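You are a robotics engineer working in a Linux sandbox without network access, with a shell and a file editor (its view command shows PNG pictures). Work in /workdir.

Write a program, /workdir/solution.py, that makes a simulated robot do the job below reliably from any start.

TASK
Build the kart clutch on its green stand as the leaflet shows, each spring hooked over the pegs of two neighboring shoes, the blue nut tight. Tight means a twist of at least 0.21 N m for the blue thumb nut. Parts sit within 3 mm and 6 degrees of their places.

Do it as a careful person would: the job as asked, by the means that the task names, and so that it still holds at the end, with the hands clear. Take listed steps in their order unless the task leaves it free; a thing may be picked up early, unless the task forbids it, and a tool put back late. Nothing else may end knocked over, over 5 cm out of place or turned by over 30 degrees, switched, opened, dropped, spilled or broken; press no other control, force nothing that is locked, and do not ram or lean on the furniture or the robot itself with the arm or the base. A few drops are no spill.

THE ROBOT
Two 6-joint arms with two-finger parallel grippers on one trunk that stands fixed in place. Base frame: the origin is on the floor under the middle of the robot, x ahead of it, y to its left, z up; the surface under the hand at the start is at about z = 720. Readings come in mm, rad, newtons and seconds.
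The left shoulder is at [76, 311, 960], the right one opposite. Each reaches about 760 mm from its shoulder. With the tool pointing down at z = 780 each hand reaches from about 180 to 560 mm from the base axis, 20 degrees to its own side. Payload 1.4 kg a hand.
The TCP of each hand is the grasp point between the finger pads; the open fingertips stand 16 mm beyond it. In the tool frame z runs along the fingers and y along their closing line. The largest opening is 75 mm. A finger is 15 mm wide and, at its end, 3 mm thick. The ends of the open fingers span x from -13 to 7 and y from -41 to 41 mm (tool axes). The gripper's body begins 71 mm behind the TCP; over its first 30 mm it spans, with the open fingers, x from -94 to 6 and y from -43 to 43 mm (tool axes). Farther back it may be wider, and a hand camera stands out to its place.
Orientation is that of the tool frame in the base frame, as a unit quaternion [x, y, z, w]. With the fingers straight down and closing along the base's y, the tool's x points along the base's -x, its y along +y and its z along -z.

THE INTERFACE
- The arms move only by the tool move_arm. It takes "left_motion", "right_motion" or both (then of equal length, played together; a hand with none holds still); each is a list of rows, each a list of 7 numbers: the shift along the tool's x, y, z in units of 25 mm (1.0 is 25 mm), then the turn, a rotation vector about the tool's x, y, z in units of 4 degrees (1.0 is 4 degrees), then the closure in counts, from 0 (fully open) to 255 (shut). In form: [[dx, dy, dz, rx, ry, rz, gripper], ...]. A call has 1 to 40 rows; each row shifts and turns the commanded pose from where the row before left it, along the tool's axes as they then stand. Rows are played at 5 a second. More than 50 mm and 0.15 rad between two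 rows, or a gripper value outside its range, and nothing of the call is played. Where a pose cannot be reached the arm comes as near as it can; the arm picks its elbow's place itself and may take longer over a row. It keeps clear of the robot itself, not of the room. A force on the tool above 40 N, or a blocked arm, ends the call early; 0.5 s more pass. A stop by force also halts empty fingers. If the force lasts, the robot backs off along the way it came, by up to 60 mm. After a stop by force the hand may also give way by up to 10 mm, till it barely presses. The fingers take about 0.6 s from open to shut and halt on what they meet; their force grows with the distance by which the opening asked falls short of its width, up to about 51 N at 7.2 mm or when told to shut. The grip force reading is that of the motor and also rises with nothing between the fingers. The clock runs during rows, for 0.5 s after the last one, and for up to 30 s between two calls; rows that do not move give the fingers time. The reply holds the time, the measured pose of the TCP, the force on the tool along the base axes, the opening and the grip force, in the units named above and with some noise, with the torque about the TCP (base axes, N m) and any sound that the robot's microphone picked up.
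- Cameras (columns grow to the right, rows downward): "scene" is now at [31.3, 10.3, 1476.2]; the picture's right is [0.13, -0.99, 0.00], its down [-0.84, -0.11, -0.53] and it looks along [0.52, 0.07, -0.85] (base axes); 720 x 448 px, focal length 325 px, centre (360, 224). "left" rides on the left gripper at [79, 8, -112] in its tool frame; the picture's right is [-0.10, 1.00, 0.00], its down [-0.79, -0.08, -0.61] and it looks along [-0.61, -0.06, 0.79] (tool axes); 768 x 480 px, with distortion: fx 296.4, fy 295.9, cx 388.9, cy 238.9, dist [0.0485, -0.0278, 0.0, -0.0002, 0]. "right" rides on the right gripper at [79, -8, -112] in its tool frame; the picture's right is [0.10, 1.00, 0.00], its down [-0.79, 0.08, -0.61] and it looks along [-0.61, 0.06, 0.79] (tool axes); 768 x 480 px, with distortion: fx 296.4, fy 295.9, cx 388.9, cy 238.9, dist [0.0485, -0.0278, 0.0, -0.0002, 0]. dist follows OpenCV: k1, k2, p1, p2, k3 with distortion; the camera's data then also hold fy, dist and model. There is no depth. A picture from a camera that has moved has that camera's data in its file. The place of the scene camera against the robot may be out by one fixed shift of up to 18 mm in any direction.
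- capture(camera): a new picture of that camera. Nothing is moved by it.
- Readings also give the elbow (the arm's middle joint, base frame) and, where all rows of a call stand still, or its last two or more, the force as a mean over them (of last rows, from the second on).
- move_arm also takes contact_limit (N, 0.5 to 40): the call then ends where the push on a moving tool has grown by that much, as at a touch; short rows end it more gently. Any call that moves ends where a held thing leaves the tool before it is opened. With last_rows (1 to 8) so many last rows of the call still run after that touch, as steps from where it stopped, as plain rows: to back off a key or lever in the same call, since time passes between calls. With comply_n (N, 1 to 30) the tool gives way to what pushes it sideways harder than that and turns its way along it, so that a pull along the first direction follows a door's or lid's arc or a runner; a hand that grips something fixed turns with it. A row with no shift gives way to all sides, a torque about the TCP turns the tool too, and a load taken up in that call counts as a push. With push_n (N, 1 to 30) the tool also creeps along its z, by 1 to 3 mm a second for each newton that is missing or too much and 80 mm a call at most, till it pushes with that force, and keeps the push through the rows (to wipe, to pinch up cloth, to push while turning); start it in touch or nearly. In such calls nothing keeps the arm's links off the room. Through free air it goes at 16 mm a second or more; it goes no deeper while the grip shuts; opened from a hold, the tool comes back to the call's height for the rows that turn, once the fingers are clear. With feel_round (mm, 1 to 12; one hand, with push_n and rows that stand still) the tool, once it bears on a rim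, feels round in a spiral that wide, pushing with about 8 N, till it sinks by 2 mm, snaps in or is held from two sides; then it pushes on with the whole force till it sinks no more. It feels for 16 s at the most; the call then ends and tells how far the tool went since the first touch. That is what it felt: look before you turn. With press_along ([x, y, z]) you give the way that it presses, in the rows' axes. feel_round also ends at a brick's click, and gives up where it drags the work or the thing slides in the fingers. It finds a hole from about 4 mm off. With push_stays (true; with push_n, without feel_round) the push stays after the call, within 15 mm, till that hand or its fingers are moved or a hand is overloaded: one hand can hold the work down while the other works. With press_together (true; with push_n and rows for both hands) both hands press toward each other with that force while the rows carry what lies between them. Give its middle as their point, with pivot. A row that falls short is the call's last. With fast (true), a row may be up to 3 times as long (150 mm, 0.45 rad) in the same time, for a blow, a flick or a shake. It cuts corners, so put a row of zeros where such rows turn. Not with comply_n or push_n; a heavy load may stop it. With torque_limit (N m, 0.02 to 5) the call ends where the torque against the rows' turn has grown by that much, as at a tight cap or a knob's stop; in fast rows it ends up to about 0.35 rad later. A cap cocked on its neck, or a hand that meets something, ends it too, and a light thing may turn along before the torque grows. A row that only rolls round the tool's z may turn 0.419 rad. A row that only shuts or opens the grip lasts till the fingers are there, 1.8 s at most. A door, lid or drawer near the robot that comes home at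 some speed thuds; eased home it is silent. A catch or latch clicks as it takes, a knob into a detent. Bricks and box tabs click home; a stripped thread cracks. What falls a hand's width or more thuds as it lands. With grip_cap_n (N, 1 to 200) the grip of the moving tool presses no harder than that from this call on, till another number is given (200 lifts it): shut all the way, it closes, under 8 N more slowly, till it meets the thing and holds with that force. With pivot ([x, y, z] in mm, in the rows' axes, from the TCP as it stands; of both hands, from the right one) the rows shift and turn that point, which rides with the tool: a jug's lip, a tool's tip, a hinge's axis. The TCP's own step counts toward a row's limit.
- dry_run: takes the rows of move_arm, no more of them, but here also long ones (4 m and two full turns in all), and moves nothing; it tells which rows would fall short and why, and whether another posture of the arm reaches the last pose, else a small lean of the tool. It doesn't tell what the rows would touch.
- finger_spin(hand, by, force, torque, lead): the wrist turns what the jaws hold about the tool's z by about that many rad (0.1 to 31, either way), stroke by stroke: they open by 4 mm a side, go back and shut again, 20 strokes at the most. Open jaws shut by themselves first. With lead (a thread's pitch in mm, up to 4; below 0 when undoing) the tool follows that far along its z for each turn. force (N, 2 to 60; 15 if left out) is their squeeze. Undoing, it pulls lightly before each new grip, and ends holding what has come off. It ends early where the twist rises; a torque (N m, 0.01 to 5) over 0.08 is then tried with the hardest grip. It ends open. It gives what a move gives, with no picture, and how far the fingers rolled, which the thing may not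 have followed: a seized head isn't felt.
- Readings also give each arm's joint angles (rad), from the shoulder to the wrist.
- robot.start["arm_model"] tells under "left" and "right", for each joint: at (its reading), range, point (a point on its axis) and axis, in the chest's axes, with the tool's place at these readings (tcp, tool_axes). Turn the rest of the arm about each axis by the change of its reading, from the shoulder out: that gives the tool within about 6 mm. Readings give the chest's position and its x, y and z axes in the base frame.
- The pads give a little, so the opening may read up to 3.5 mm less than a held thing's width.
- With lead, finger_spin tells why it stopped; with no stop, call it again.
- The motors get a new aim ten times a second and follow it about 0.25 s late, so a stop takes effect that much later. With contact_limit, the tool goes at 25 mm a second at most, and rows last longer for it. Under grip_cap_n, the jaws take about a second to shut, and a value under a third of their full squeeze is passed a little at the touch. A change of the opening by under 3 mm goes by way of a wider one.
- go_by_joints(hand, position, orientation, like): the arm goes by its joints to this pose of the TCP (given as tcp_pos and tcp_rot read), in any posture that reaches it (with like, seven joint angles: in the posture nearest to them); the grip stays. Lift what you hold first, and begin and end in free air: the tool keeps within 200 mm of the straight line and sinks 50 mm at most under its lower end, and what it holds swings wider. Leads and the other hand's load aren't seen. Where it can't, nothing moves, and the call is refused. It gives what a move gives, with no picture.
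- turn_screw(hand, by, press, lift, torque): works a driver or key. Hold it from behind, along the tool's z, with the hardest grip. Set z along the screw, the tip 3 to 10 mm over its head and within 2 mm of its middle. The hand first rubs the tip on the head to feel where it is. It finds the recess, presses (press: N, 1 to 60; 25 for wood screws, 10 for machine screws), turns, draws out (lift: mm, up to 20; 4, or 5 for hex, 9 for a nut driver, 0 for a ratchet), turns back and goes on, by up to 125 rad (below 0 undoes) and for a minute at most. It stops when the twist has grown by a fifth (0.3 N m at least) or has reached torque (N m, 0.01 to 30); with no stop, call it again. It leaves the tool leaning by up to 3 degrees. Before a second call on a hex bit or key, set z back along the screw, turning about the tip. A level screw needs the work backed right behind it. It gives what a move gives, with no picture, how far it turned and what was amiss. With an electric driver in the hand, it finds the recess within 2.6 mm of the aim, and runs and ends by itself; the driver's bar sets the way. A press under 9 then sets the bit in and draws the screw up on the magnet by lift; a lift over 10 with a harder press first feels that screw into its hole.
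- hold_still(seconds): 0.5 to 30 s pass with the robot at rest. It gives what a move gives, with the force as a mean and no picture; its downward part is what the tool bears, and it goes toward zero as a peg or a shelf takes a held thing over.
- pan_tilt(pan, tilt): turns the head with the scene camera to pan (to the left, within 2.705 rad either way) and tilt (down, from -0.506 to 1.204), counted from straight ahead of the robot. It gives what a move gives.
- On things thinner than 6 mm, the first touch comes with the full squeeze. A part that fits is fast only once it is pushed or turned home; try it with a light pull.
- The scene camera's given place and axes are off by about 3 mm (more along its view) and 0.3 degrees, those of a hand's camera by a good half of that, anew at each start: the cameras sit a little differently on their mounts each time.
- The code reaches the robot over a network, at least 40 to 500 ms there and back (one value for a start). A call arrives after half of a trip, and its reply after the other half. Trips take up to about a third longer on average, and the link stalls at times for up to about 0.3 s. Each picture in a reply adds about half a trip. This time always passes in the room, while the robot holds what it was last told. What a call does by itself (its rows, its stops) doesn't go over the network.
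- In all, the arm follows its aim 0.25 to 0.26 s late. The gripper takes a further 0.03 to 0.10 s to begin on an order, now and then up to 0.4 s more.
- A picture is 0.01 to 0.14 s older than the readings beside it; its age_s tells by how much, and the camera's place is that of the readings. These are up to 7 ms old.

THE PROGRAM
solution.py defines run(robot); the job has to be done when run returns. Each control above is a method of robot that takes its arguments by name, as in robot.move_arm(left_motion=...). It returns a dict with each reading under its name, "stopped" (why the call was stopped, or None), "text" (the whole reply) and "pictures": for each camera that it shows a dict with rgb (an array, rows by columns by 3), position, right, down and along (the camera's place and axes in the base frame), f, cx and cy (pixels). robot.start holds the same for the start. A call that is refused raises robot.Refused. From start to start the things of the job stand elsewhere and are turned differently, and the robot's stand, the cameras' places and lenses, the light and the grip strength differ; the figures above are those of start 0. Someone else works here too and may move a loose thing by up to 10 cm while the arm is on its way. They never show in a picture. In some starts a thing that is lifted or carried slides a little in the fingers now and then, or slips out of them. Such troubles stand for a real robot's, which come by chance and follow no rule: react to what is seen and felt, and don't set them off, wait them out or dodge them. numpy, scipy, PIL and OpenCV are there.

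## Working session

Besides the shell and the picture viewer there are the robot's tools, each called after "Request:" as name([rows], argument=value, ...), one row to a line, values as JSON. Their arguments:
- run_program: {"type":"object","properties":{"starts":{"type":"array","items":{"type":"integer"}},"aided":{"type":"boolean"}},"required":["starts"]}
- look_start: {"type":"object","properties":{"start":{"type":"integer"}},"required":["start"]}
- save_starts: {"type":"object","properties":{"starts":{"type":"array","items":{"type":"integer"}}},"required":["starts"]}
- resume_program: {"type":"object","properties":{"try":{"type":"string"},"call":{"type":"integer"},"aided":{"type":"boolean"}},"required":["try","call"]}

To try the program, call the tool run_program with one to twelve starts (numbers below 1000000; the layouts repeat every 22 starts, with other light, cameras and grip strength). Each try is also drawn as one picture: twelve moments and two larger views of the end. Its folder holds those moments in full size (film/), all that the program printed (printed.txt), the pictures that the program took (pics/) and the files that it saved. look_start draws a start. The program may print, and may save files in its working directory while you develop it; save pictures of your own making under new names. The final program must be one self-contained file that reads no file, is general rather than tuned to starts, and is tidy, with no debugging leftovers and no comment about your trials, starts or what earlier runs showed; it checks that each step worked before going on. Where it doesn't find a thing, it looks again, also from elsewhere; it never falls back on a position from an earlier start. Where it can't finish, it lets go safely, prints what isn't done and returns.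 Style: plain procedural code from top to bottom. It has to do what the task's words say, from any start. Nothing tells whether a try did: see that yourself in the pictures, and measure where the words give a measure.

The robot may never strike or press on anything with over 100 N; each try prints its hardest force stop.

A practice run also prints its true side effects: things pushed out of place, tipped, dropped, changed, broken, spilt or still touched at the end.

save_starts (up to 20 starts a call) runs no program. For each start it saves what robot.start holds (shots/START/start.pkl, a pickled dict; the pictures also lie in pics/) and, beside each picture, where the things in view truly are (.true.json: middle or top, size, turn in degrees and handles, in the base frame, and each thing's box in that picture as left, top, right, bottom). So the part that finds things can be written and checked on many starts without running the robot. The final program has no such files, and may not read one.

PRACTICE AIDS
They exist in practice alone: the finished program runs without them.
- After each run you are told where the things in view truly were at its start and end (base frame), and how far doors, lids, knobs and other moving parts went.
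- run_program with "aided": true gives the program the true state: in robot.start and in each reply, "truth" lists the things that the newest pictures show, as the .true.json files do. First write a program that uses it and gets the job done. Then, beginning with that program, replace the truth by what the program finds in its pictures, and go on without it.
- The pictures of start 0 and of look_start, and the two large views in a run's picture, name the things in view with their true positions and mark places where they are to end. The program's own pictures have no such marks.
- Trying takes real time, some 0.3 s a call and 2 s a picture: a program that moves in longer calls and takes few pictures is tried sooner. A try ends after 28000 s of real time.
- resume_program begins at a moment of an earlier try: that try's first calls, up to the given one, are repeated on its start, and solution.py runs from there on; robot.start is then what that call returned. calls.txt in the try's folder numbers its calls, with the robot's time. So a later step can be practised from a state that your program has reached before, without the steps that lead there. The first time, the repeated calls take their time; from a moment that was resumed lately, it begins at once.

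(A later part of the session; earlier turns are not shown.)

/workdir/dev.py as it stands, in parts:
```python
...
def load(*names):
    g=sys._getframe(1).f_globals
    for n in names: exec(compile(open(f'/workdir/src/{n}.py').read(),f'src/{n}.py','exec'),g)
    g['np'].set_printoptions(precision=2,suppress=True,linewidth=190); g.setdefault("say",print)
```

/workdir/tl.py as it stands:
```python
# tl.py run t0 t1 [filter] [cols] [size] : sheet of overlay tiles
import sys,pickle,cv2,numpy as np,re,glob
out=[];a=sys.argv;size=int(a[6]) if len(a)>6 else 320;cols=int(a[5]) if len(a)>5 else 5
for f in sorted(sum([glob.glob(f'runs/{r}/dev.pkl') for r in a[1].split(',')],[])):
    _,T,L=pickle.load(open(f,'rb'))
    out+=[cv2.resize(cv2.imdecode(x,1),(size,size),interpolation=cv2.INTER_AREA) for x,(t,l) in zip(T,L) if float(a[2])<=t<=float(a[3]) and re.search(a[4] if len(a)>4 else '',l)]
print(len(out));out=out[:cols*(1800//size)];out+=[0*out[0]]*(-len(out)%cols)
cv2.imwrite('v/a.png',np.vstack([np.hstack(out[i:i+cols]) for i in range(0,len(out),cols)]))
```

```bash
cd /workdir && cat src/cal.py; ls runs | tail -12; python3 lg.py 016_start2,016_start11,016_start17
```

```text
TABLE = 720.0
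W = SimpleNamespace()

# Per arm: joint offsets, arm mount (shift, tilt), camera mount, sag under load, backlash, wrist play.
MODEL_MEAN = np.r_[np.zeros(6), 0, 0, 0, 0, -0.01, np.zeros(6), 9e-4, 4e-4, 3e-3, 3e-3, 2.3e-3, 9e-4, 5e-4, 9e-4, 1.2e-3, 1.3e-3, 3e-3, 2e-3, 2e-3]
MODEL_SIGMA = np.r_[.04, .03, .03, .04, .05, .08, 3, 3, 3, .008, .015, 0.4, 0.4, 0.5, .003, .003, .003, 4e-4, 6e-4, 2e-3, 3e-3, np.full(6, 6e-4), np.full(3, 1.2e-3)]
NM = len(MODEL_MEAN)
JOINT_SCATTER = np.array([1.4, 0.8, 0.8, 1.2, 1.5, 1.5]) * 1e-3


def skew(v):
    v = np.asarray(v, float)
    out = np.zeros(v.shape[:-1] + (3, 3))
    out[..., 2, 1], out[..., 0, 2], out[..., 1, 0] = v[..., 0], v[..., 1], v[..., 2]
    return out - np.swapaxes(out, -1, -2)


def gravity_torque(hand, q):
    T, P, A = chain(hand, q)
    masses = [(1, (P[1] + P[2]) / 2, 1.4), (2, (P[2] + P[3]) / 2, 1.0), (3, (P[3] + P[4]) / 2, 0.5), (5, T[:3, 3] - 110 * T[:3, 2] - 40 * T[:3, 0], 1.0)]
    torque = np.zeros(6)
    for last, c, m in masses:
        arm = c - P[:last + 1]
        torque[:last + 1] += 9.81e-3 * m * (arm[:, 0] * A[:last + 1, 1] - arm[:, 1] * A[:last + 1, 0])
    return torque


def joint_terms(hand, q, slack):
    """How the model's parameters add to the motor angles."""
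    g = gravity_torque(hand, q)
    B = np.zeros((6, NM))
    B[:, :6] = np.eye(6)
    B[1:5, 17:21] = np.diag(g[1:5])
    B[:, 21:27] = -np.diag(slack)
    B[3:, 27:] = np.diag(np.tanh(g[3:] / 0.15))
    return B


def arm_mount(hand):
    m = W.model[hand]
    root = np.array([60, 300 * SIDE[hand], 960])
    R = rot([m[9], m[10], 0])
    return pose(R, root + m[6:9] - R @ root)


def camera_mount(hand):
    m = W.model[hand]
    return W.mount[hand] @ pose(rot(m[14:17]), m[11:14])


def true_tool(hand, q, slack=np.zeros(6)):
    return arm_mount(hand) @ fk(hand, q + joint_terms(hand, q, slack) @ W.model[hand])


def motor_angles(hand, T):
    link = ik(hand, inv(arm_mount(hand)) @ T)
    return None if link is None else link - joint_terms(hand, link - W.model[hand][:6], np.zeros(6)) @ W.model[hand]


def model_camera(shot):
    """The camera's pose by the arm model, with its derivatives by the parameters and by the joints."""
    hand = shot.hand
    B = joint_terms(hand, shot.q, shot.slack)
    T, P, A = chain(hand, shot.q + B @ W.model[hand] + shot.scatter)
    M = arm_mount(hand)
    C = M @ T @ camera_mount(hand)
    P, A = apply(M, P), A @ M[:3, :3].T
    J = np.vstack([np.cross(A, C[:3, 3] - P).T, A.T])
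    D = J @ B
    D[:3, 6:9] = np.eye(3)
    D[:3, 9:11] = -skew(C[:3, 3] - P[0])[:, :2]
    D[3:5, 9:11] = np.eye(2)
    D[:3, 11:14] = D[3:, 14:17] = C[:3, :3]
    return C, D, J


def lens(pic):
    return np.array([[pic["f"], 0, pic["cx"]], [0, pic.get("fy", pic["f"]), pic["cy"]], [0, 0, 1.0]]), np.array(pic.get("dist", np.zeros(5)), float)


def pixels(shot, x):
    """Pixels of points given in the camera's frame."""
    u = x[..., :2] / np.maximum(x[..., 2:], 1e-3)
    r2 = np.minimum((u ** 2).sum(-1, keepdims=True), 2.6)
    u = u * (1 + shot.dist[0] * r2 + shot.dist[1] * r2 ** 2)
    return u * shot.K[[0, 1], [0, 1]] + shot.K[:2, 2]


def project(shot, pts):
    return pixels(shot, apply(inv(shot.C), pts))


def rays(shot, uv):
    d = (np.asarray(uv, float) - shot.K[:2, 2]) / shot.K[[0, 1], [0, 1]]
    u = d
    for _ in range(5):
        r2 = np.minimum((u ** 2).sum(-1, keepdims=True), 2.6)
        u = d / (1 + shot.dist[0] * r2 + shot.dist[1] * r2 ** 2)
    return np.concatenate([u, np.ones_like(u[..., :1])], -1)


def on_plane(C, d, z):
    w = d @ C[:3, :3].T
    return C[:3, 3] + w * (z - C[2, 3]) / np.minimum(w[..., 2:], -1e-6)


def sample(image, uv):
    flat = uv.reshape(-1, 2).astype(np.float32)
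    n = len(flat)
    grid = np.resize(flat, (-(-n // 1000) * 1000, 2)).reshape(-1, 1000, 2)
    out = cv2.remap(image, grid, None, cv2.INTER_LINEAR, borderMode=cv2.BORDER_REPLICATE)
    return out.reshape((-1,) + image.shape[2:])[:n].reshape(uv.shape[:-1] + image.shape[2:])


def grain_features(shot):
    """SIFT features of the bench's grain, found in a top-down copy of the picture."""
    xs, ys = np.meshgrid(np.arange(190.0, 720), np.arange(-600.0, 660))
    x = apply(inv(shot.C), np.stack([xs, ys, np.full(xs.shape, TABLE)], -1))
    uv = pixels(shot, x)
    ok = (np.linalg.norm(x[..., :2], axis=-1) < 1.55 * x[..., 2]) & (np.linalg.norm(x, axis=-1) < 540)
    ok &= (uv > 3).all(-1) & (uv < [764, 476]).all(-1) & ~((uv[..., 1] > 182) & (abs(uv[..., 0] - 389) < 255))
    if ok.sum() < 5000:
        return None
    left, top, w, h = cv2.boundingRect(ok.astype(np.uint8))
    uv, ok = uv[top:top + h, left:left + w], ok[top:top + h, left:left + w]
    rgb = np.log(sample(shot.rgb.astype(np.float32), uv) + 5)
    soft = cv2.GaussianBlur(rgb, (0, 0), 1.5)
    wood = abs(soft[..., 0] - soft[..., 2] - np.median((soft[..., 0] - soft[..., 2])[ok])) < 0.17
    wood &= soft[..., 1] > np.median(soft[..., 1][ok]) - 0.45
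    mask = cv2.erode((ok & wood).astype(np.uint8), np.ones((9, 9), np.uint8))
    grey = rgb.mean(-1)
    detail = cv2.GaussianBlur(grey, (0, 0), 0.8) - cv2.GaussianBlur(grey, (0, 0), 5)
    points, codes = cv2.SIFT_create(1500, contrastThreshold=0.015).detectAndCompute(np.clip(detail * 1000 + 128, 0, 255).astype(np.uint8), mask)
    if len(points) < 20:
        return None
    xy = np.array([k.pt for k in points]) + [190 + left, -600 + top]
    return xy, codes, rays(shot, project(shot, np.c_[xy, np.full(len(xy), TABLE)]))


def grain_matches(shots):
    features = [grain_features(s) for s in shots]
    matches = []
    for i, j in itertools.combinations(range(len(shots)), 2):
        if features[i] is None or features[j] is None:
            continue
        (xa, ca, ra), (xb, cb, rb) = features[i], features[j]
        gap = (ca ** 2).sum(1)[:, None] + (cb ** 2).sum(1) - 2 * ca @ cb.T
        gap[cdist(xa, xb) > 80] = 1e9
        best = gap.argmin(1)
        two = np.partition(gap, 1, axis=1)
        a = np.flatnonzero((two[:, 0] < 0.6 * two[:, 1]) & (two[:, 1] < 1e8))
        if len(a) < 14:
            continue
        H, inliers = cv2.findHomography(xa[a], xb[best[a]], cv2.RANSAC, 1.2)
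        if H is not None and inliers.sum() >= 14:
            a = a[inliers.ravel() > 0]
            matches.append((i, j, ra[a], rb[best[a]]))
    return matches


def table_points(C, d):
    """Where rays meet the bench, how that changes with the camera's pose, and a pixel's size there."""
    X = on_plane(C, d, TABLE)
    w = X - C[:3, 3]
    slide = np.eye(3)[:2] - (w[:, :2] / w[:, 2:])[:, :, None] * UP
    return X[:, :2], np.concatenate([slide, -slide @ skew(w)], 2), (w ** 2).sum(1) / (C[2, 3] - TABLE) / 296


def calibrate(shots):
    """Fits both arm models so that all pictures agree on the bench's grain. Tells how many pictures took part."""
    matches = grain_matches(shots)
    n = len(shots)
    x = mean = np.r_[W.model["left"], W.model["right"], np.zeros(6 * n)]
    weight = np.r_[MODEL_SIGMA, MODEL_SIGMA, np.tile(JOINT_SCATTER, n)] ** -2.0
    for step in range(22):
        A = np.zeros((6 * n, len(x)))
        for i, s in enumerate(shots):
            s.C, D, J = model_camera(s)
            first = 0 if s.hand == "left" else NM
            A[6 * i:6 * i + 6, first:first + NM] = D
            A[6 * i:6 * i + 6, 2 * NM + 6 * i:2 * NM + 6 * i + 6] = J
        H, g = np.zeros((6 * n, 6 * n)), np.zeros(6 * n)
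        agree = np.zeros(n)
        for i, j, a, b in matches:
            Xa, Ja, sa = table_points(shots[i].C, a)
            Xb, Jb, sb = table_points(shots[j].C, b)
            size = np.hypot(sa, sb) / 1.4
            r = (Xa - Xb) / size[:, None]
            miss = np.linalg.norm(r, axis=1)
            w = min(1, 40 / len(a)) / 0.4 ** 2 / (1 + (miss / max(0.6, 30 * 0.65 ** step)) ** 2) ** 2
            J = np.concatenate([Ja, -Jb], 2) / size[:, None, None]
            at = np.r_[6 * i:6 * i + 6, 6 * j:6 * j + 6]
            H[np.ix_(at, at)] += np.einsum("n,nak,nal->kl", w, J, J)
            g[at] += np.einsum("n,nak,na->k", w, J, r)
            agree[[i, j]] += (miss < 0.8).sum()
        info = A.T @ H @ A + np.diag(weight)
        x = x - np.linalg.solve(info, A.T @ g + weight * (x - mean))
        W.model = {"left": x[:NM], "right": x[NM:2 * NM]}
        for i, s in enumerate(shots):
            s.scatter = x[2 * NM + 6 * i:2 * NM + 6 * i + 6]
    cov = np.linalg.inv(info)
    W.model_cov = {"left": cov[:NM, :NM], "right": cov[NM:2 * NM, NM:2 * NM]}
    return {hand: sum(s.hand == hand and a > 25 for s, a in zip(shots, agree)) for hand in SIDE}
014_start2
015_start1
015_start11
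015_start2
016_start1
016_start11
016_start14
016_start17
016_start2
016_start3
016_start4
016_start5
== 016_start2

142 spacer l29.6 t0 g(-0.2,-1.4,2.1) h0.64(0.1,-0.1,-0.4) M0 p1 z0.2 H0.33(-0.9,-0.3,-0.3) S0.65(-0.3,-0.0,-0.6)
191 plate l27.2 t0 g(-0.5,-0.4,-0.2) h0.54(0.1,-0.0,-0.1) M0 p3 z1.0 S0.68(0.0,0.0,0.2)
242 shoe l30.4 t0 g(2.5,1.0,-1.1) h0.73(-2.1,0.0,0.3) M3 p2 z1.6 S0.66(-0.3,0.0,0.6)
285 shoe r30.4 t24 g(0.7,-0.2,0.3) h0.72(-1.2,0.0,-0.9) M0 p1 z-0.0 S0.81(0.0,-0.8,0.9)
331 shoe l30.4 t24 g(1.9,-0.1,-0.0) h0.67(-1.5,-0.0,-0.4) M1 p1 z0.3 S0.66(-0.4,0.0,0.6)
380 shoe r30.4 t0 g(2.8,0.2,-1.3) h0.77(-2.8,-0.2,0.2) relay
415 shoe l30.4 t0 g(2.4,0.7,-0.6) h0.68(-2.9,0.1,-0.1) M2 p10 z0.8 S0.68(0.1,0.2,0.5)
528 weight r8.8 t-12 g(1.7,0.0,2.4) h0.00(-1.2,-0.0,0.0) M3 H0.00(-1.4,0.1,0.0) H0.36(-9.4,-0.4,-0.1) H0.46(-2.7,-1.1,0.1) H0.52(-2.1,-0.5,0.1) H0.45(-1.6,8.3,-0.0) H0.39(-7.5,-3.8,-0.1) H0.40(-5.9,-1.4,-0.3) H0.30(-4.5,-2.1,-0.2) H0.50(-4.5,-1.6,-0.5) p24
     763 SETBACK the weight does not go on relay
780 weight l8.8 t0
     799 SETBACK the weight is not where it was
     818 seek weight [273.94 -13.12 719.84] True
818 weight l8.8 t0 g(1.3,0.0,2.0) h0.78(-0.7,0.0,0.1) M0 H0.71(-4.9,-0.1,-0.2) p1 z2.8 H0.34(-6.8,-0.7,0.0) S0.73(0.5,0.1,-0.7)
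866 weight r8.8 t24 g(1.1,-0.7,0.8) h0.85(0.9,0.1,-0.4) M3 p2 z3.6 H0.39(-1.5,-6.2,-0.0) S0.79(-0.2,-0.8,-0.5)
922 weight r8.8 t24 g(-0.4,-1.3,0.8) h0.81(0.1,0.3,-0.3) M2 H0.67(-3.2,0.2,0.2) H0.67(3.1,-0.3,-0.3) p1 z6.6 H0.34(9.2,0.2,-0.1) S0.85(0.0,-0.4,-0.4)
965 weight r8.8 t36 g(2.4,1.8,4.2) h0.81(-8.5,-0.7,-0.8) M1 p2 z8.0 H0.43(7.5,0.6,0.2) S0.83(0.0,-0.3,-0.9)
1013 spring r7.1 t24 g(-1.0,2.3,-0.6) h0.73(-1.3,0.2,-0.3) M0 p1 z-0.6 S0.56(0.7,-0.8,0.7)
1055 spring r7.1 t24 g(1.5,2.7,0.1) h0.74(-2.0,-0.1,-0.0) relay
1087 spring l7.1 t0 g(1.8,-0.6,0.4) h0.73(-0.8,-0.0,0.3) M3 p2 z-0.4 H0.69(1.9,0.6,-0.1) S0.64(-0.4,-0.6,-0.1)
1145 spring r7.1 t24 g(-0.2,0.3,-0.5) h0.72(1.8,-0.1,0.1) M2 p1 z-0.1 S0.58(0.4,0.2,0.7)
1198 spring r7.1 t0 g(0.6,1.7,-0.2) h0.64(-1.1,-0.2,0.3) relay
1232 spring l7.1 t24 g(2.9,-2.1,1.3) h0.71(-2.9,0.3,0.0) relay
1272 spring l7.1 t24 g(1.9,-0.2,1.2) h0.70(-2.3,0.1,-0.0) relay
1296 spring l7.1 t24 g(-0.1,0.3,1.1) h0.71(-1.7,0.2,0.0) relay
1320 spring l7.1 t24 g(1.4,0.9,1.1) h0.72(-2.1,0.1,-0.1) relay
1344 spring l7.1 t24 g(1.1,1.0,1.3) h0.70(-0.3,0.2,0.1) M1 p3 z-0.9 S0.58(0.7,0.8,0.7)
1396 bush l24.7 t12 g(1.3,-1.6,1.5) h0.72(0.4,-0.2,-1.9) M0 p8 z9.0 wiggled z-0.5 S0.46(-0.1,-0.7,-1.1)
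1494 guard l32.6 t12 g(-0.0,-0.0,0.4) h0.57(0.3,-0.1,-0.8) M0 p24
     1702 SETBACK the guard does not go on relay
1715 guard l32.6 t12 g(0.1,1.5,0.4) h0.55(0.1,-0.1,-0.8) M0 p24
     1925 SETBACK the guard does not go on relay
1937 guard l32.6 t12 g(-0.0,0.6,0.5) h0.55(0.6,-0.1,-0.8) M0 p24
     2146 SETBACK the guard does not go on relay
2159 guard l32.6 t12 g(0.7,1.0,0.7) h0.54(-0.4,-0.1,-0.8) M0 p24
     2367 SETBACK the guard does not go on
== 016_start11

149 spacer l29.6 t36 g(3.9,-0.7,3.0) h0.51(-3.5,0.2,-0.9) M0 H0.55(1.8,-0.2,-1.2) p1 z3.4 S0.61(0.3,-0.1,-0.2)
201 plate l27.2 t12 g(-0.2,0.8,-0.1) h0.59(0.6,0.0,-0.3) M0 p1 z-0.1 S0.62(-0.0,0.1,0.3)
237 shoe l30.4 t0 g(0.2,-0.2,-1.0) h0.76(-0.3,-0.0,0.3) M3 p3 z0.9 S0.65(-0.3,0.0,0.6)
293 shoe r30.4 t12 g(1.0,0.1,-1.4) h0.90(1.0,0.2,0.3) M0 p4 z0.2 S0.87(0.0,-0.6,0.9)
367 shoe l30.4 t24 g(1.0,-0.6,-0.1) h0.65(0.5,-0.0,-0.9) M2 p1 z0.5 S0.21(0.1,0.5,0.5)
422 shoe r30.4 t36 g(0.7,0.0,-0.4) h0.78(-0.3,0.4,0.2) M1 p1 z-0.6 S0.78(-0.6,-0.0,0.6)
473 weight l8.8 t12 g(2.3,-0.3,0.7) h0.69(0.9,0.5,-0.0) M1 H0.67(-4.0,0.4,-0.2) p1 z2.6 H0.52(-4.0,-1.1,-0.1) S0.79(-0.1,-0.1,-0.4)
530 weight l8.8 t12 g(0.4,1.7,0.3) h0.80(2.7,-0.1,0.1) M0 H0.61(-6.1,1.2,0.0) p1 z4.0 H0.62(-4.3,-2.4,-0.3) S0.71(-0.2,0.5,-0.6)
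573 weight r8.8 t45 g(-0.3,-1.0,0.3) h0.92(5.6,0.3,-0.3) M2 p4 z6.4 wiggled z3.3 H0.55(-4.0,2.9,0.3) S0.76(-0.2,-0.4,-0.6)
657 weight r8.8 t45 g(-0.1,1.9,0.8) h0.91(-0.6,0.6,-0.1) M3 p2 z3.8 H0.29(-1.5,-7.9,-0.2) S0.79(-0.3,-0.6,-0.7)
709 spring r7.1 t12 g(-0.2,0.7,-1.4) h0.84(1.8,0.3,-0.1) M3 p3 z-1.4 S0.72(1.2,0.7,0.0)
771 spring r7.1 t24 g(0.3,0.2,-1.1) h0.79(1.3,0.3,0.0) M0 p3 z-1.3 S0.65(0.2,-0.1,0.3)
835 spring r7.1 t24 g(1.3,0.8,-0.2) h0.78(1.1,0.2,-0.2) M2 p2 z-0.1 S0.65(0.8,0.0,0.4)
890 spring r7.1 t-12 g(0.4,1.5,-1.4) h0.72(-1.9,0.5,0.7) relay
923 spring l7.1 t12 g(0.7,0.5,0.2) h0.72(0.8,0.0,0.2) M1 p1 z0.1 S0.56(0.7,0.2,1.2)
977 bush l24.7 t12 g(0.9,0.1,2.3) h0.63(-1.0,-0.1,-1.0) M0 p24
     1195 SETBACK the bush does not go on relay
1209 bush l24.7 t12 g(1.2,-0.3,1.1) h0.71(0.1,-0.2,-1.7) M0 H0.50(1.9,-0.1,0.3) p24
     1428 SETBACK the bush does not go on relay
1441 bush l24.7 t12 g(1.2,0.1,1.5) h0.61(-0.5,-0.2,0.6) M0 p24
     1660 SETBACK the bush does not go on relay
1674 bush l24.7 t12 g(0.6,-0.2,1.0) h0.61(-0.1,-0.2,1.0) M0 p22
     1883 STOP left stopped in row 12 (left hand): the force on the tool passed its limit at 40 N (the readings are from after the stop); the commanded pos p2
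     1894 SETBACK the bush does not go on
== 016_start17

141 spacer l29.6 t24 g(-0.7,0.5,0.6) h0.60(1.5,-0.1,-0.7) M0 H0.53(-2.1,0.0,0.1) p1 z-0.6 H0.36(-2.0,3.3,-0.0)
     186 STOP left stopped in row 5 (left hand): the held thing left the tool; the commanded pose is now the measured one ["left joints allow a turn about  S0.75(0.8,-1.1,-1.4)
186 plate r27.2 t51 g(12.9,3.4,11.4)
     214 SETBACK the plate is not where it was
     250 seek plate [673.63   3.34 720.09] True
250 plate l27.2 t51 g(2.6,-1.2,1.2) h0.50(-3.8,0.3,-0.7) relay
294 plate l27.2 t24 g(1.1,-0.1,-0.1) h0.56(-1.0,0.1,-0.3) M0 H0.59(-0.1,-0.0,-2.3) p24
     523 SETBACK the plate does not go on relay
572 plate r27.2 t-12 g(0.8,-0.6,-0.6) h0.74(1.2,0.2,0.0) M0 H0.69(0.1,-0.0,-3.5) p1 z-0.5 S0.74(-0.0,-0.0,0.3)
616 shoe r30.4 t12 g(0.8,-0.6,-1.3) h0.83(-0.5,0.1,0.6) M3 p13 z-0.1 S0.74(-0.5,-0.0,0.7)
753 shoe r30.4 t24 g(1.1,0.5,-0.7) h0.78(-0.9,0.1,0.4) M1 p2 z-0.8 S0.76(-0.6,0.0,0.7)
801 shoe r30.4 t0 g(0.5,-0.4,-1.9) h0.78(-0.5,0.1,1.2) relay
832 shoe r30.4 t12 g(1.1,-0.2,-0.9) h0.81(-0.7,0.1,0.2) M0 p1 z1.0 S0.83(0.0,-0.5,0.7)
869 shoe r30.4 t57 g(2.0,1.3,3.6)
     889 SETBACK the shoe is not where it was
     905 seek shoe [ 684.05 -217.32  720.31] True
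905 shoe r2.7 t36 g(-1.6,-0.0,-0.8) h0.76(2.3,0.2,0.2) relay
936 shoe l30.4 t-12 g(1.0,-0.6,0.4) h0.72(-0.1,0.0,-0.1) M2 p4 z-0.6 S0.74(0.0,0.1,-0.3)
1021 weight r8.8 t-12 g(2.3,-1.2,1.4) h0.00(-1.9,-0.6,0.0) M0 H0.00(-1.9,-0.2,-0.0) H0.00(-2.3,0.7,0.0) p1 z2.9 H0.00(6.4,0.6,0.0) S0.72(0.3,0.4,0.0)
1072 weight r8.8 t24 g(1.4,1.5,-0.0) h0.86(1.8,0.5,-0.1) M3 p1 z4.9 H0.31(5.8,5.7,0.0) S0.90(-0.2,-0.1,-0.6)
1115 weight r8.8 t-24 g(0.4,-1.2,0.1) h0.00(-0.9,-0.0,-0.0) M2 H0.00(-1.4,-0.1,0.0) H0.00(-1.4,-0.1,-0.0) H0.00(-1.4,-0.1,0.0) p4 z5.7 H0.00(-1.4,-0.1,-0.0) S0.84(0.5,0.8,-0.1)
1184 weight r8.8 t51
     1198 SETBACK the weight is not where it was
     1221 seek weight [ 470.02 -294.39  720.  ] False
     1245 seek weight [ 500.13 -277.98  724.36] True
1245 weight r8.8 t51
     1255 SETBACK the weight is not where it was
     1276 seek weight [ 500.55 -277.87  724.4 ] True
1276 weight r8.8 t51
     1286 SETBACK the weight is not where it was
     1309 seek weight [ 468.29 -311.3   724.42] True
     1309 SETBACK the weight is not where it was
     1328 seek weight [ 468.31 -311.05  724.38] True
     1328 SETBACK the weight is not where it was
     1346 seek weight [ 499.95 -277.99  724.27] True
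1346 weight r8.8 t0 g(0.4,-0.8,0.3) h0.00(0.5,0.7,0.0) relay
1384 weight r8.8 t51 g(0.6,-0.1,0.2)
     1398 SETBACK out of reach relay
1411 weight r8.8 t51
     1415 SETBACK the weight is not where it was
```

```bash
cd /workdir && awk '$1>=1396 && $1<=1560' runs/016_start2/log.txt | cut -c1-170 | head -70; python3 tl.py 016_start2 1400 1540 'stand|held|seated' 5 360
```

```text
1396   stand 0.49 [445.6   95.16 721.32] [0.11 0.61 1.83] [-0.16 -0.01  0.16]
1396     adjust plate 0.54 [ 0.09 -0.03  0.01] -0.2
1396     adjust shoe 0.67 [-0.1   0.26  0.03] -0.7
1396     adjust shoe 0.60 [ 0.18 -0.02  0.01] -1.5
1396   seated 0.58 [0.7  0.76 0.7 ]
1396 # 626 bush
1396 pick bush [446.44 474.46 719.66] left w 24.7 tilt 12 way 30 cost 0.4
1411   down [ 1.4  -1.6   1.76]
1412   grip 23.9 24.7 50.5 [ 1.27 -1.56  1.49]
1414   held 0.72 [ 0.43 -0.23 -1.88] [ 0.09 -1.17 -0.  ] opening 23.9
1414 # 636 bush
1414 mount bush 0 cost 0.2 psi -18
1421   stand 0.51 [444.13  95.14 721.92] [ 0.13 -1.63  0.6 ] [-0.02  0.03  0.05]
1421   held 0.65 [-0.78  0.03  1.36] [ 0.08 -0.8   0.  ] opening 23.9
1424   stand 0.51 [443.88  95.14 721.99] [ 0.05 -0.23  0.08] [-0.03  0.07  0.11]
1424   held 0.70 [-1.03  0.34  1.19] [ 0.38 -0.15 -0.  ] opening 23.9
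1428   peck [0. 0.] [-0.99  2.47  4.8 ] [-0.22  1.01 -3.49]
1436   peck [-0.29  0.27] [0.49 0.56 3.99] [-0.96  1.78 -3.36]
1440   stand 0.51 [444.1   94.81 721.83] [ 0.28  0.26 -0.16] [-0.05  0.04  0.04]
1440   held 0.71 [ 0.04 -0.06  0.09] [ 0.24 -0.29 -0.  ] opening 23.9
1444   peck [ 0.05 -0.56] [0.54 0.76 3.7 ] [ 0.65  0.33 -3.23]
1451   peck [0.42 0.55] [0.64 0.81 4.06] [-0.79  1.86 -3.11]
1458   peck [-0.79 -0.14] [-1.7   1.61  0.83] [-0.62  0.18 -3.13]
1462   stand 0.51 [444.07  94.88 721.92] [-0.06 -0.07  0.09] [-0.02  0.05 -0.03]
1462   held 0.73 [-0.51 -0.37  0.44] [-0.42  0.3  -0.  ] opening 23.9
1466   peck [ 0.75 -0.48] [-2.17  0.4   2.01] [-0.22  0.27 -2.62]
1473   peck [-0.25  0.95] [-2.79  1.82  1.66] [-0.89  0.38 -2.73]
1480   peck [-0.49 -0.94] [ 2.05 -1.18  6.69] [ 0.9  -1.   -9.55]
1483   slid [ 0.4  -1.41  8.96] 0
1488   wiggled [ 0.33 -0.51  2.48]
1489   slid [ 0.16 -0.61 -0.5 ] 0
1489   stand 0.48 [444.75  95.98 721.07] [-1.1   0.73 -0.84] [-0.11  0.06 -0.11]
1489   held 0.66 [-0.54  0.   -0.8 ] [-0.17  0.82  0.  ] opening 23.9
1494   stand 0.48 [444.97  95.95 721.8 ] [-0.01  0.18  0.73] [-0.07  0.03  0.12]
1494   seated 0.46 [-0.06 -0.68 -1.11]
1494 # 672 guard
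1494 pick guard [376.32 260.84 719.89] left w 32.6 tilt 12 way 0 cost 0.3
1506   down [-0.35  0.08  0.39]
1507   grip 32.5 32.6 49.7 [-0.02 -0.    0.44]
1509   held 0.57 [ 0.33 -0.09 -0.8 ] [ 0.08  0.52 -0.  ] opening 32.5
1509 # 682 guard
1509 mount guard 0 cost 0.1 psi -32
1515   stand 0.49 [444.11  95.54 722.18] [ 0.5  -0.89  0.38] [-0.02  0.09  0.22]
1515   held 0.63 [-0.26 -0.02  0.1 ] [ 0.24 -0.65 -0.  ] opening 32.5
1518   stand 0.47 [444.1   95.73 722.35] [-0.22 -0.04  0.17] [-0.    0.06  0.02]
1518   held 0.62 [-0.05  0.06 -0.01] [-0.06 -0.16 -0.  ] opening 32.5
1522   peck [0. 0.] [0.42 2.02 5.12] [ 0.03  1.94 -3.19]
1529   peck [-0.29  0.27] [-2.82  3.03  2.65] [-1.13  1.95 -3.03]
1534   stand 0.46 [444.19  95.95 722.7 ] [-0.24  0.07  0.34] [0.   0.05 0.04]
1534   held 0.63 [0.01 0.03 0.01] [-0.1  -0.16 -0.  ] opening 32.5
1538   peck [ 0.05 -0.56] [-1.22  0.88  4.58] [-0.56  0.16 -3.64]
1545   peck [0.42 0.55] [-0.04  0.64  6.15] [ 1.17 -0.87 -3.72]
1552   peck [-0.79 -0.14] [-3.22  0.78  1.54] [-1.03  0.46 -3.67]
1556   stand 0.47 [444.19  95.88 722.47] [ 0.03  0.02 -0.23] [-0.02  0.01  0.13]
1556   held 0.62 [ 0.02 -0.02 -0.01] [ 0.04 -0.04 -0.  ] opening 32.5
1560   peck [ 0.75 -0.48] [ 1.59 -1.14  6.65] [ 1.87 -1.76 -3.52]
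20
```

View /workdir/v/a.png

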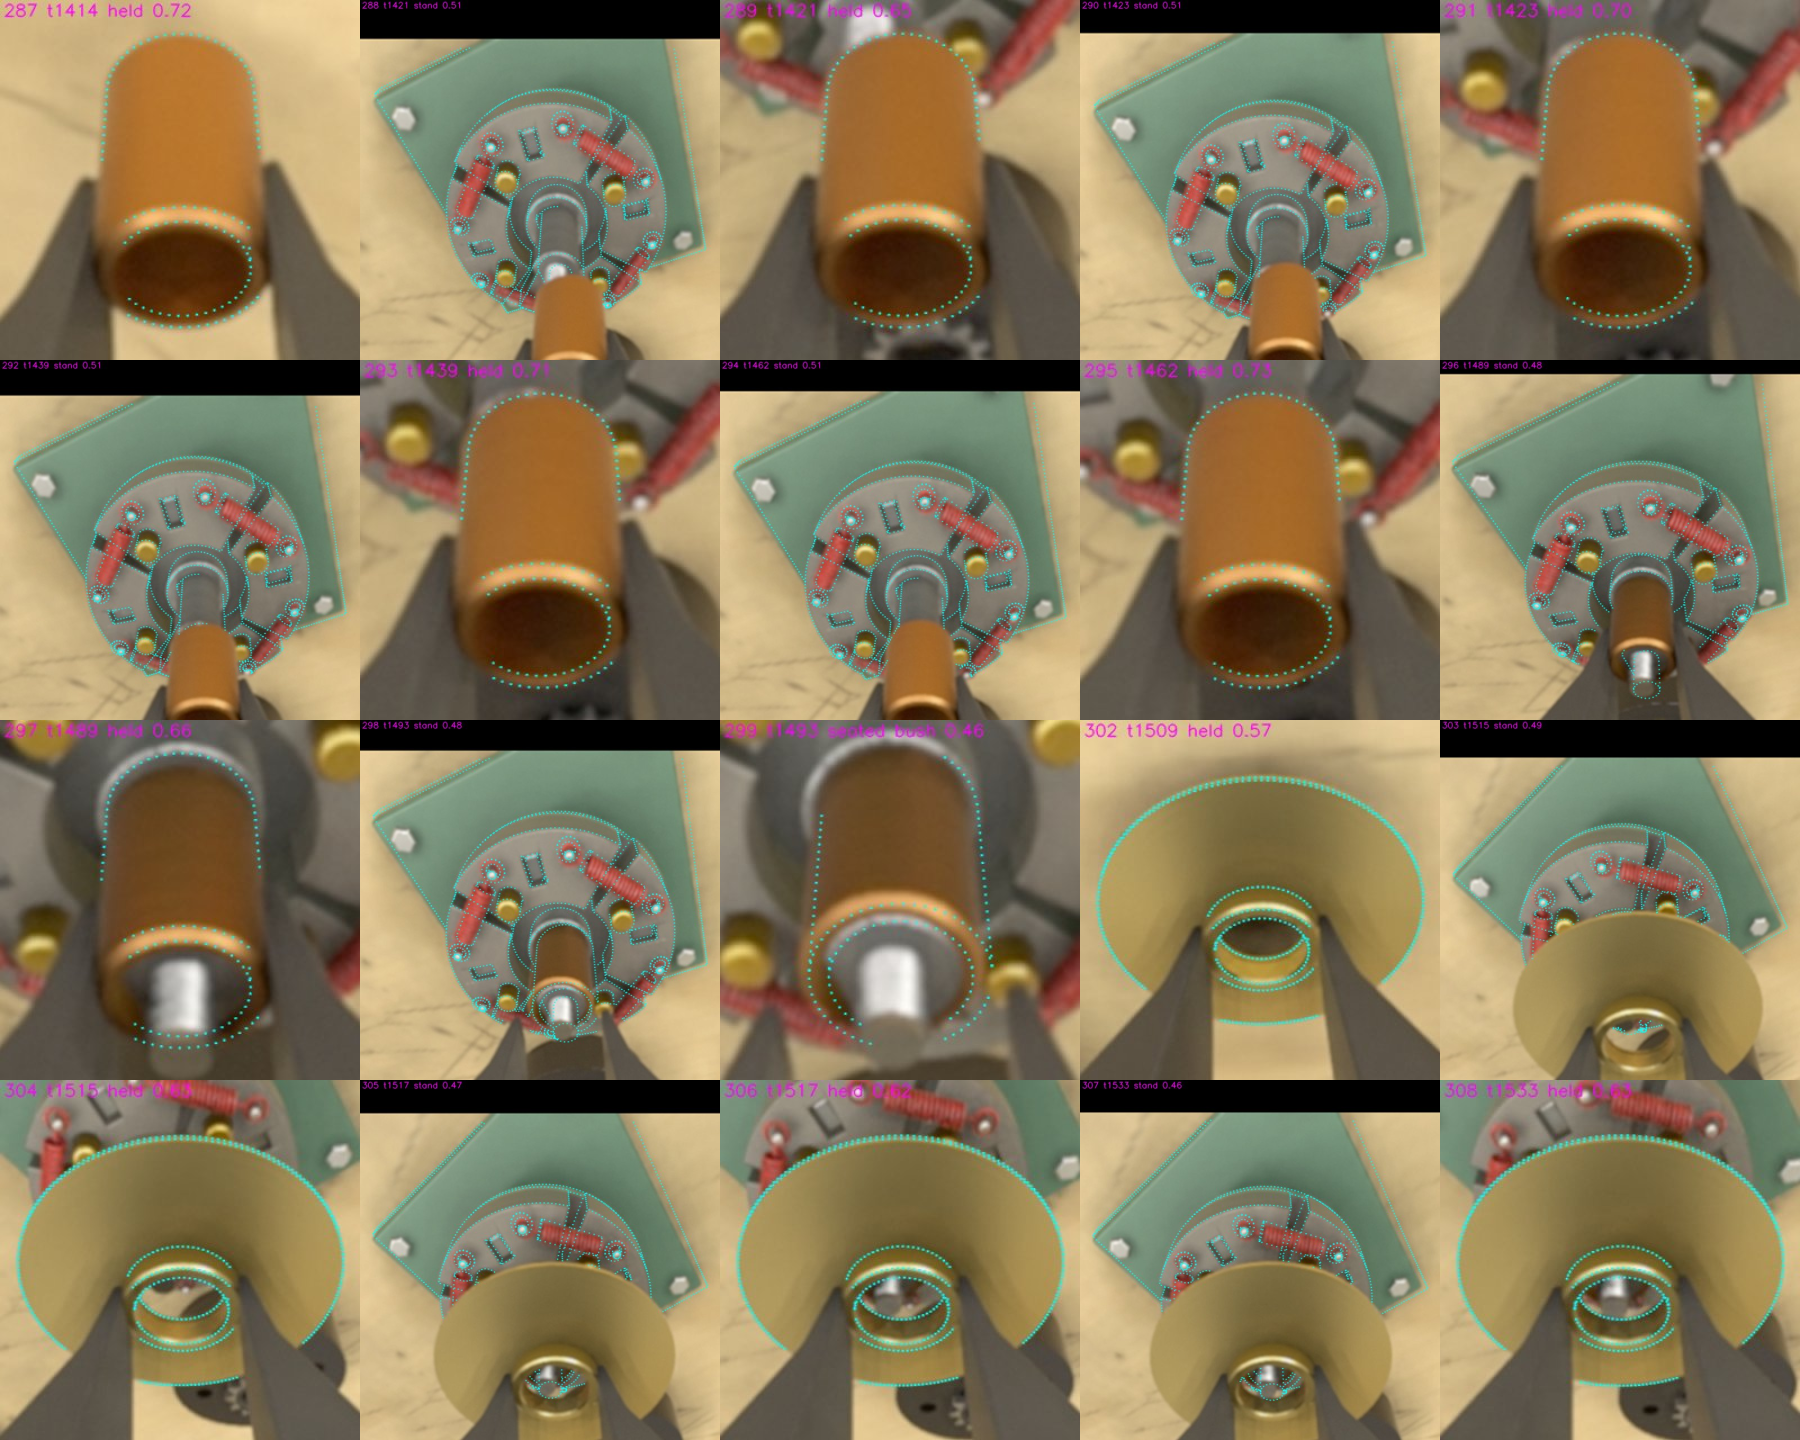

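```bash
cd /workdir && cat dev.py; cat > t50.py <<'E'
import sys,pickle
from dev import *
load('kin','cal','shape','hand','see','find','mot','know','plan','act')
import numpy as np
np.set_printoptions(precision=1,suppress=True,linewidth=200)
C,D=pickle.load(open(f'runs/{sys.argv[1]}/calls.pkl','rb'))
print(len(C),len(D))
a,b=int(sys.argv[2]),int(sys.argv[3])
for i,(hand,start,goal,aim,q,way,load_,push,free,n,fr) in enumerate(D):
    if a<=i<b: print(i,hand[0],int(free),n,'step',(goal-start)*1e3,'miss',(goal-q)*1e3,'way',way.astype(int),'aim-q',(aim-q)*1e3)
print(fr*1e3, q)
E
python3 t50.py 016_start2 480 520
```

```text
import pickle,glob,time,sys
def load(*names):
    g=sys._getframe(1).f_globals
    for n in names: exec(compile(open(f'/workdir/src/{n}.py').read(),f'src/{n}.py','exec'),g)
    g['np'].set_printoptions(precision=2,suppress=True,linewidth=190); g.setdefault("say",print)
1063 755
480 l 0 9 step [  1.2  21.7  31.3 -51.1   1.1  -0.6] miss [ -0.1  10.1  14.8 -25.8   1.6  -1.1] way [ 1  1  1 -1 -1  1] aim-q [  4.   31.9  27.6 -39.5  -6.9   9. ]
481 l 0 4 step [ -7.  -19.8 -34.   53.    0.3  -7.9] miss [-0.5 -2.  -2.7  4.5 -0.3 -2.3] way [-1 -1 -1  1 -1 -1] aim-q [ -4.6 -38.1 -26.9  17.3  -8.8 -12.3]
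482 l 1 4 step [ -0.4   7.3  14.6 -22.1  -0.3  -2.2] miss [-0.1  2.6 -0.4 -3.4  0.3 -0.2] way [-1  1  1 -1 -1 -1] aim-q [ -4.2  24.4  12.5 -16.9  -8.2 -10.2]
483 l 0 9 step [  0.1  23.5  30.7 -55.4   0.4   0. ] miss [ -0.1   6.4  21.1 -32.1  -0.1   0. ] way [-1  1  1 -1 -1 -1] aim-q [ -4.2  28.4  33.7 -45.9  -8.5 -10.1]
484 l 0 4 step [  4.5 -32.1 -13.3  40.7   0.8   4.5] miss [-0.4 -0.6 -0.9  4.1  1.4  0.8] way [ 1 -1 -1  1 -1  1] aim-q [  3.8 -36.8 -25.1  17.2  -7.1  11. ]
485 l 1 4 step [ -0.3   8.8  16.3 -22.5   1.4   0.9] miss [-1.3 -3.5 -8.5  0.6 -0.8 -2.7] way [ 1  1  1 -1  1  1] aim-q [  2.8  18.3   4.4 -13.2   7.3   7.4]
486 l 0 7 step [  0.6  17.3  19.1 -46.3   1.8   3.1] miss [  1.2   5.6  17.8 -28.9   0.4   2.7] way [ 1  1  1 -1  1  1] aim-q [  5.2  27.2  30.3 -42.7   8.3  12.6]
487 l 0 4 step [  0.4 -12.3 -51.7  58.4   0.2   1.8] miss [ 1.  -3.5  3.9  4.1  0.2  0.7] way [ 1 -1 -1  1  1  1] aim-q [  5.  -39.8 -19.9  17.1   8.2  10.7]
488 l 1 4 step [  1.1   5.7  21.4 -22.5   0.2   0.8] miss [-0.6  1.3 -3.9  4.9 -0.4  1.2] way [ 1  1  1 -1  1  1] aim-q [ 3.5 23.1  8.7 -8.8  7.5 11.2]
489 l 0 8 step [ -0.3  21.9  27.6 -47.1  -0.4   1.4] miss [  1.7   6.3  18.2 -26.1   3.2  -0.2] way [ 1  1  1 -1 -1  1] aim-q [  5.7  28.2  30.5 -39.6  -5.2   9.8]
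490 l 0 4 step [ -3.1 -33.3 -13.8  45.7   2.3  -5. ] miss [ 1.7  3.9 -7.7  6.2 -1.  -1.9] way [-1 -1 -1  1  1 -1] aim-q [ -2.2 -32.2 -31.4  18.9   7.  -11.8]
491 l 1 4 step [  1.9  13.2   9.7 -20.5  -1.   -1.8] miss [-0.4 -5.3 -8.4  6.6  2.   3.3] way [ 1  1  1 -1 -1 -1] aim-q [ 3.6 16.3  4.  -6.8 -6.3 -6.7]
492 l 0 7 step [ -0.2  15.5  22.9 -45.5   2.    3.5] miss [  1.4   5.   20.2 -27.6   1.    2.1] way [ 1  1  1 -1  1  1] aim-q [  5.4  26.6  31.9 -40.6   8.8  11.9]
493 l 0 4 step [  8.4 -23.1 -31.9  52.4   2.3   9. ] miss [  4.   -5.3  16.2 -10.2   0.4   7.1] way [ 1 -1 -1  1  1  1] aim-q [  7.9 -41.2  -7.1   2.2   8.2  16.9]
494 l 1 6 step [  4.1   3.9  33.6 -36.9   0.4   7.2] miss [ 2.  -0.2  8.1 -7.7 -1.8  1.8] way [ 1  1  1 -1  1  1] aim-q [  6.   21.2  20.3 -20.8   6.   11.6]
495 l 0 9 step [  3.5  25.9  30.  -50.1  -1.5   2.5] miss [  3.4  10.8   9.5 -15.2   2.4  -1. ] way [ 1  1  1 -1 -1  1] aim-q [  7.5  32.3  21.8 -28.4  -5.7   9. ]
496 l 0 4 step [ -3.3 -11.6 -52.   68.7   1.2  -7.5] miss [ 3.5 -1.4 -1.4  3.8 -2.5  1.5] way [-1 -1 -1  1  1 -1] aim-q [ -0.6 -37.5 -25.1  16.6   5.2  -8.4]
497 l 1 4 step [  3.6   7.6  16.1 -22.8  -2.5   1.6] miss [-0.8  1.1  6.1 -5.9  1.1 -1.3] way [ 1  1  1 -1 -1  1] aim-q [  3.3  22.6  18.5 -19.1  -7.    8.6]
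498 l 0 9 step [ -0.6  21.5  37.7 -57.9   1.1  -1.1] miss [ -0.3  12.5   7.3 -18.3  -2.2  -3.7] way [ 1  1  1 -1  1  1] aim-q [  3.8  34.2  19.8 -31.8   5.5   6.2]
499 l 0 4 step [  1.3 -30.4 -19.1  51.   -1.9  -2.2] miss [ 0.3 -7.3 11.3 -7.3  0.4  0.2] way [ 1 -1 -1  1 -1 -1] aim-q [  4.3 -43.1 -12.6   5.8  -7.6  -9.7]
500 l 1 5 step [  0.4   2.   28.7 -34.    0.5   0.3] miss [ 2.  -2.   3.3 -4.   1.7  0.9] way [ 1  1  1 -1 -1 -1] aim-q [  6.   19.4  16.  -17.5  -6.4  -8.9]
501 l 0 8 step [  2.2  18.8  34.6 -56.1   1.7   1.1] miss [  0.4   3.6  22.8 -26.1  -1.7   0.5] way [ 1  1  1 -1  1 -1] aim-q [  4.6  25.   35.4 -39.9   5.9  -9.2]
502 l 0 4 step [  3.8 -14.1 -46.9  61.1  -1.1   3.9] miss [ 3.5  2.9 -2.4  1.3 -1.4 -1.7] way [ 1 -1 -1  1  1  1] aim-q [  7.6 -33.2 -26.6  14.6   6.1   8.1]
503 l 1 5 step [  3.6  11.9  15.1 -25.3  -1.4  -1.6] miss [ 2.5 -3.4 10.6 -7.1  0.5  0.8] way [ 1  1  1 -1 -1 -1] aim-q [  6.6  18.2  23.4 -20.8  -7.5  -8.9]
504 l 0 9 step [  2.4  22.6  35.8 -54.8  -0.3   0.7] miss [  2.4  13.5   8.  -14.8   1.6   0.6] way [ 1  1  1 -1 -1 -1] aim-q [  6.7  35.   20.9 -28.7  -6.4  -9.1]
505 l 0 6 step [ -1.3 -34.2 -63.3 104.3   0.9  -3.1] miss [ 1.2  2.4 -3.5  3.2 -2.3  1.2] way [ 1 -1 -1  1  1 -1] aim-q [  5.6 -33.3 -28.1  16.7   5.2  -8.5]
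506 l 1 11 step [-511.4  -78.   424.5 -365.4   11.    35.8] miss [ 0.5 -4.8  2.6 -0.1  1.5 -2.2] way [-1 -1  1 -1  1  1] aim-q [ -3.8 -36.9  14.7 -14.8   9.1   7.5]
507 l 1 5 step [   0.6  109.    45.9 -157.4    1.6   -2.1] miss [ 0.7  6.3  1.  -3.5  1.7  1.2] way [-1  1  1 -1  1 -1] aim-q [ -3.6  26.2  12.3 -18.2   9.4  -8.4]
508 l 0 4 step [  0.7  27.9   4.6 -28.8   1.7   1.3] miss [ 0.4  8.7 -7.3 -1.8  1.7 -2.2] way [-1  1  1 -1  1  1] aim-q [ -3.8  29.    3.9 -16.7   9.4   7.3]
509 l 1 5 step [ -0.2 -57.4 -21.8  79.    3.3   0.3] miss [ 1.  -5.3  3.6 -2.6  1.4 -2. ] way [-1 -1 -1  1  1  1] aim-q [ -3.3 -34.  -14.8  11.6   9.2   7.6]
510 l 1 3 step [  2.9 -64.6 -29.   94.6  -1.5  -1. ] miss [ 1.   2.6 -1.   0.4  2.4 -1.1] way [ 1 -1 -1  1 -1  1] aim-q [  5.2 -26.  -20.1  14.4  -5.6   8.4]
511 l 1 2 step [  2.8  -3.7  10.5 -10.1   5.7  -0.1] miss [-1.4  4.5 -0.2 -1.1  1.6  0.1] way [ 1 -1  1 -1  1  1] aim-q [  2.9 -23.8  13.6 -15.2   9.4   9.5]
512 l 1 4 step [  -0.7   92.3   26.2 -114.4    0.9    0.5] miss [-0.5  3.2 -2.7  6.1  0.8 -1.5] way [ 1  1  1 -1  1  1] aim-q [ 3.6 26.2 10.2 -8.1  8.5  7.8]
513 l 0 6 step [ -0.   49.6   6.2 -49.1   0.9  -1. ] miss [ 0.6  5.9 -1.8 -4.6 -0.  -0.6] way [ 1  1  1 -1  1  1] aim-q [  4.7  29.2  10.5 -18.5   7.8   8.6]
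514 l 1 5 step [ -0.5 -61.2 -16.6  79.3  -5.   -1.6] miss [ 1.4  1.7 -8.5  2.3 -1.   0.9] way [ 1 -1 -1  1 -1 -1] aim-q [  5.5 -31.3 -29.   15.7  -9.   -8.4]
515 l 1 12 step [ 509.3  -26.8 -437.5  449.6  -15.1  -36.6] miss [ 3.6  0.3 -0.2 -0.3 -3.4 -1.8] way [ 1  1  1 -1 -1 -1] aim-q [  7.8  21.5  13.4 -15.3 -11.8 -11. ]
516 l 1 4 step [  3.8  17.   40.  -57.2  -3.4  -1.6] miss [ 3.1  0.1 -2.   2.5 -2.5 -0. ] way [ 1  1  1 -1 -1 -1] aim-q [  7.5  21.5  11.4 -12.4 -11.   -9.4]
517 l 1 3 step [  3.6  28.4  -4.  -10.9  -3.3  -0.6] miss [ 3.   0.4 -0.2  1.8 -3.5 -0.7] way [ 1  1 -1 -1 -1 -1] aim-q [  7.6  22.  -24.5 -12.6 -12.2 -10. ]
518 l 0 9 step [  3.2  24.5  28.3 -48.   -2.8  -0.2] miss [  2.   17.6   0.2 -14.7  -1.9   0. ] way [ 1  1  1 -1 -1 -1] aim-q [  6.8  39.3  13.4 -29.  -10.7  -9.3]
519 l 0 4 step [  1.5 -14.3 -45.5  62.9  -2.   -0.5] miss [ 2.   1.6 -7.2  5.2 -3.2  0.3] way [ 1 -1 -1  1 -1 -1] aim-q [  6.8 -34.5 -31.8  18.5 -12.   -9. ]
[4.  4.7 1.1 9.3 7.3 9.8] [ 0.5  0.7  1.4  0.9  1.5 -0.1]
```

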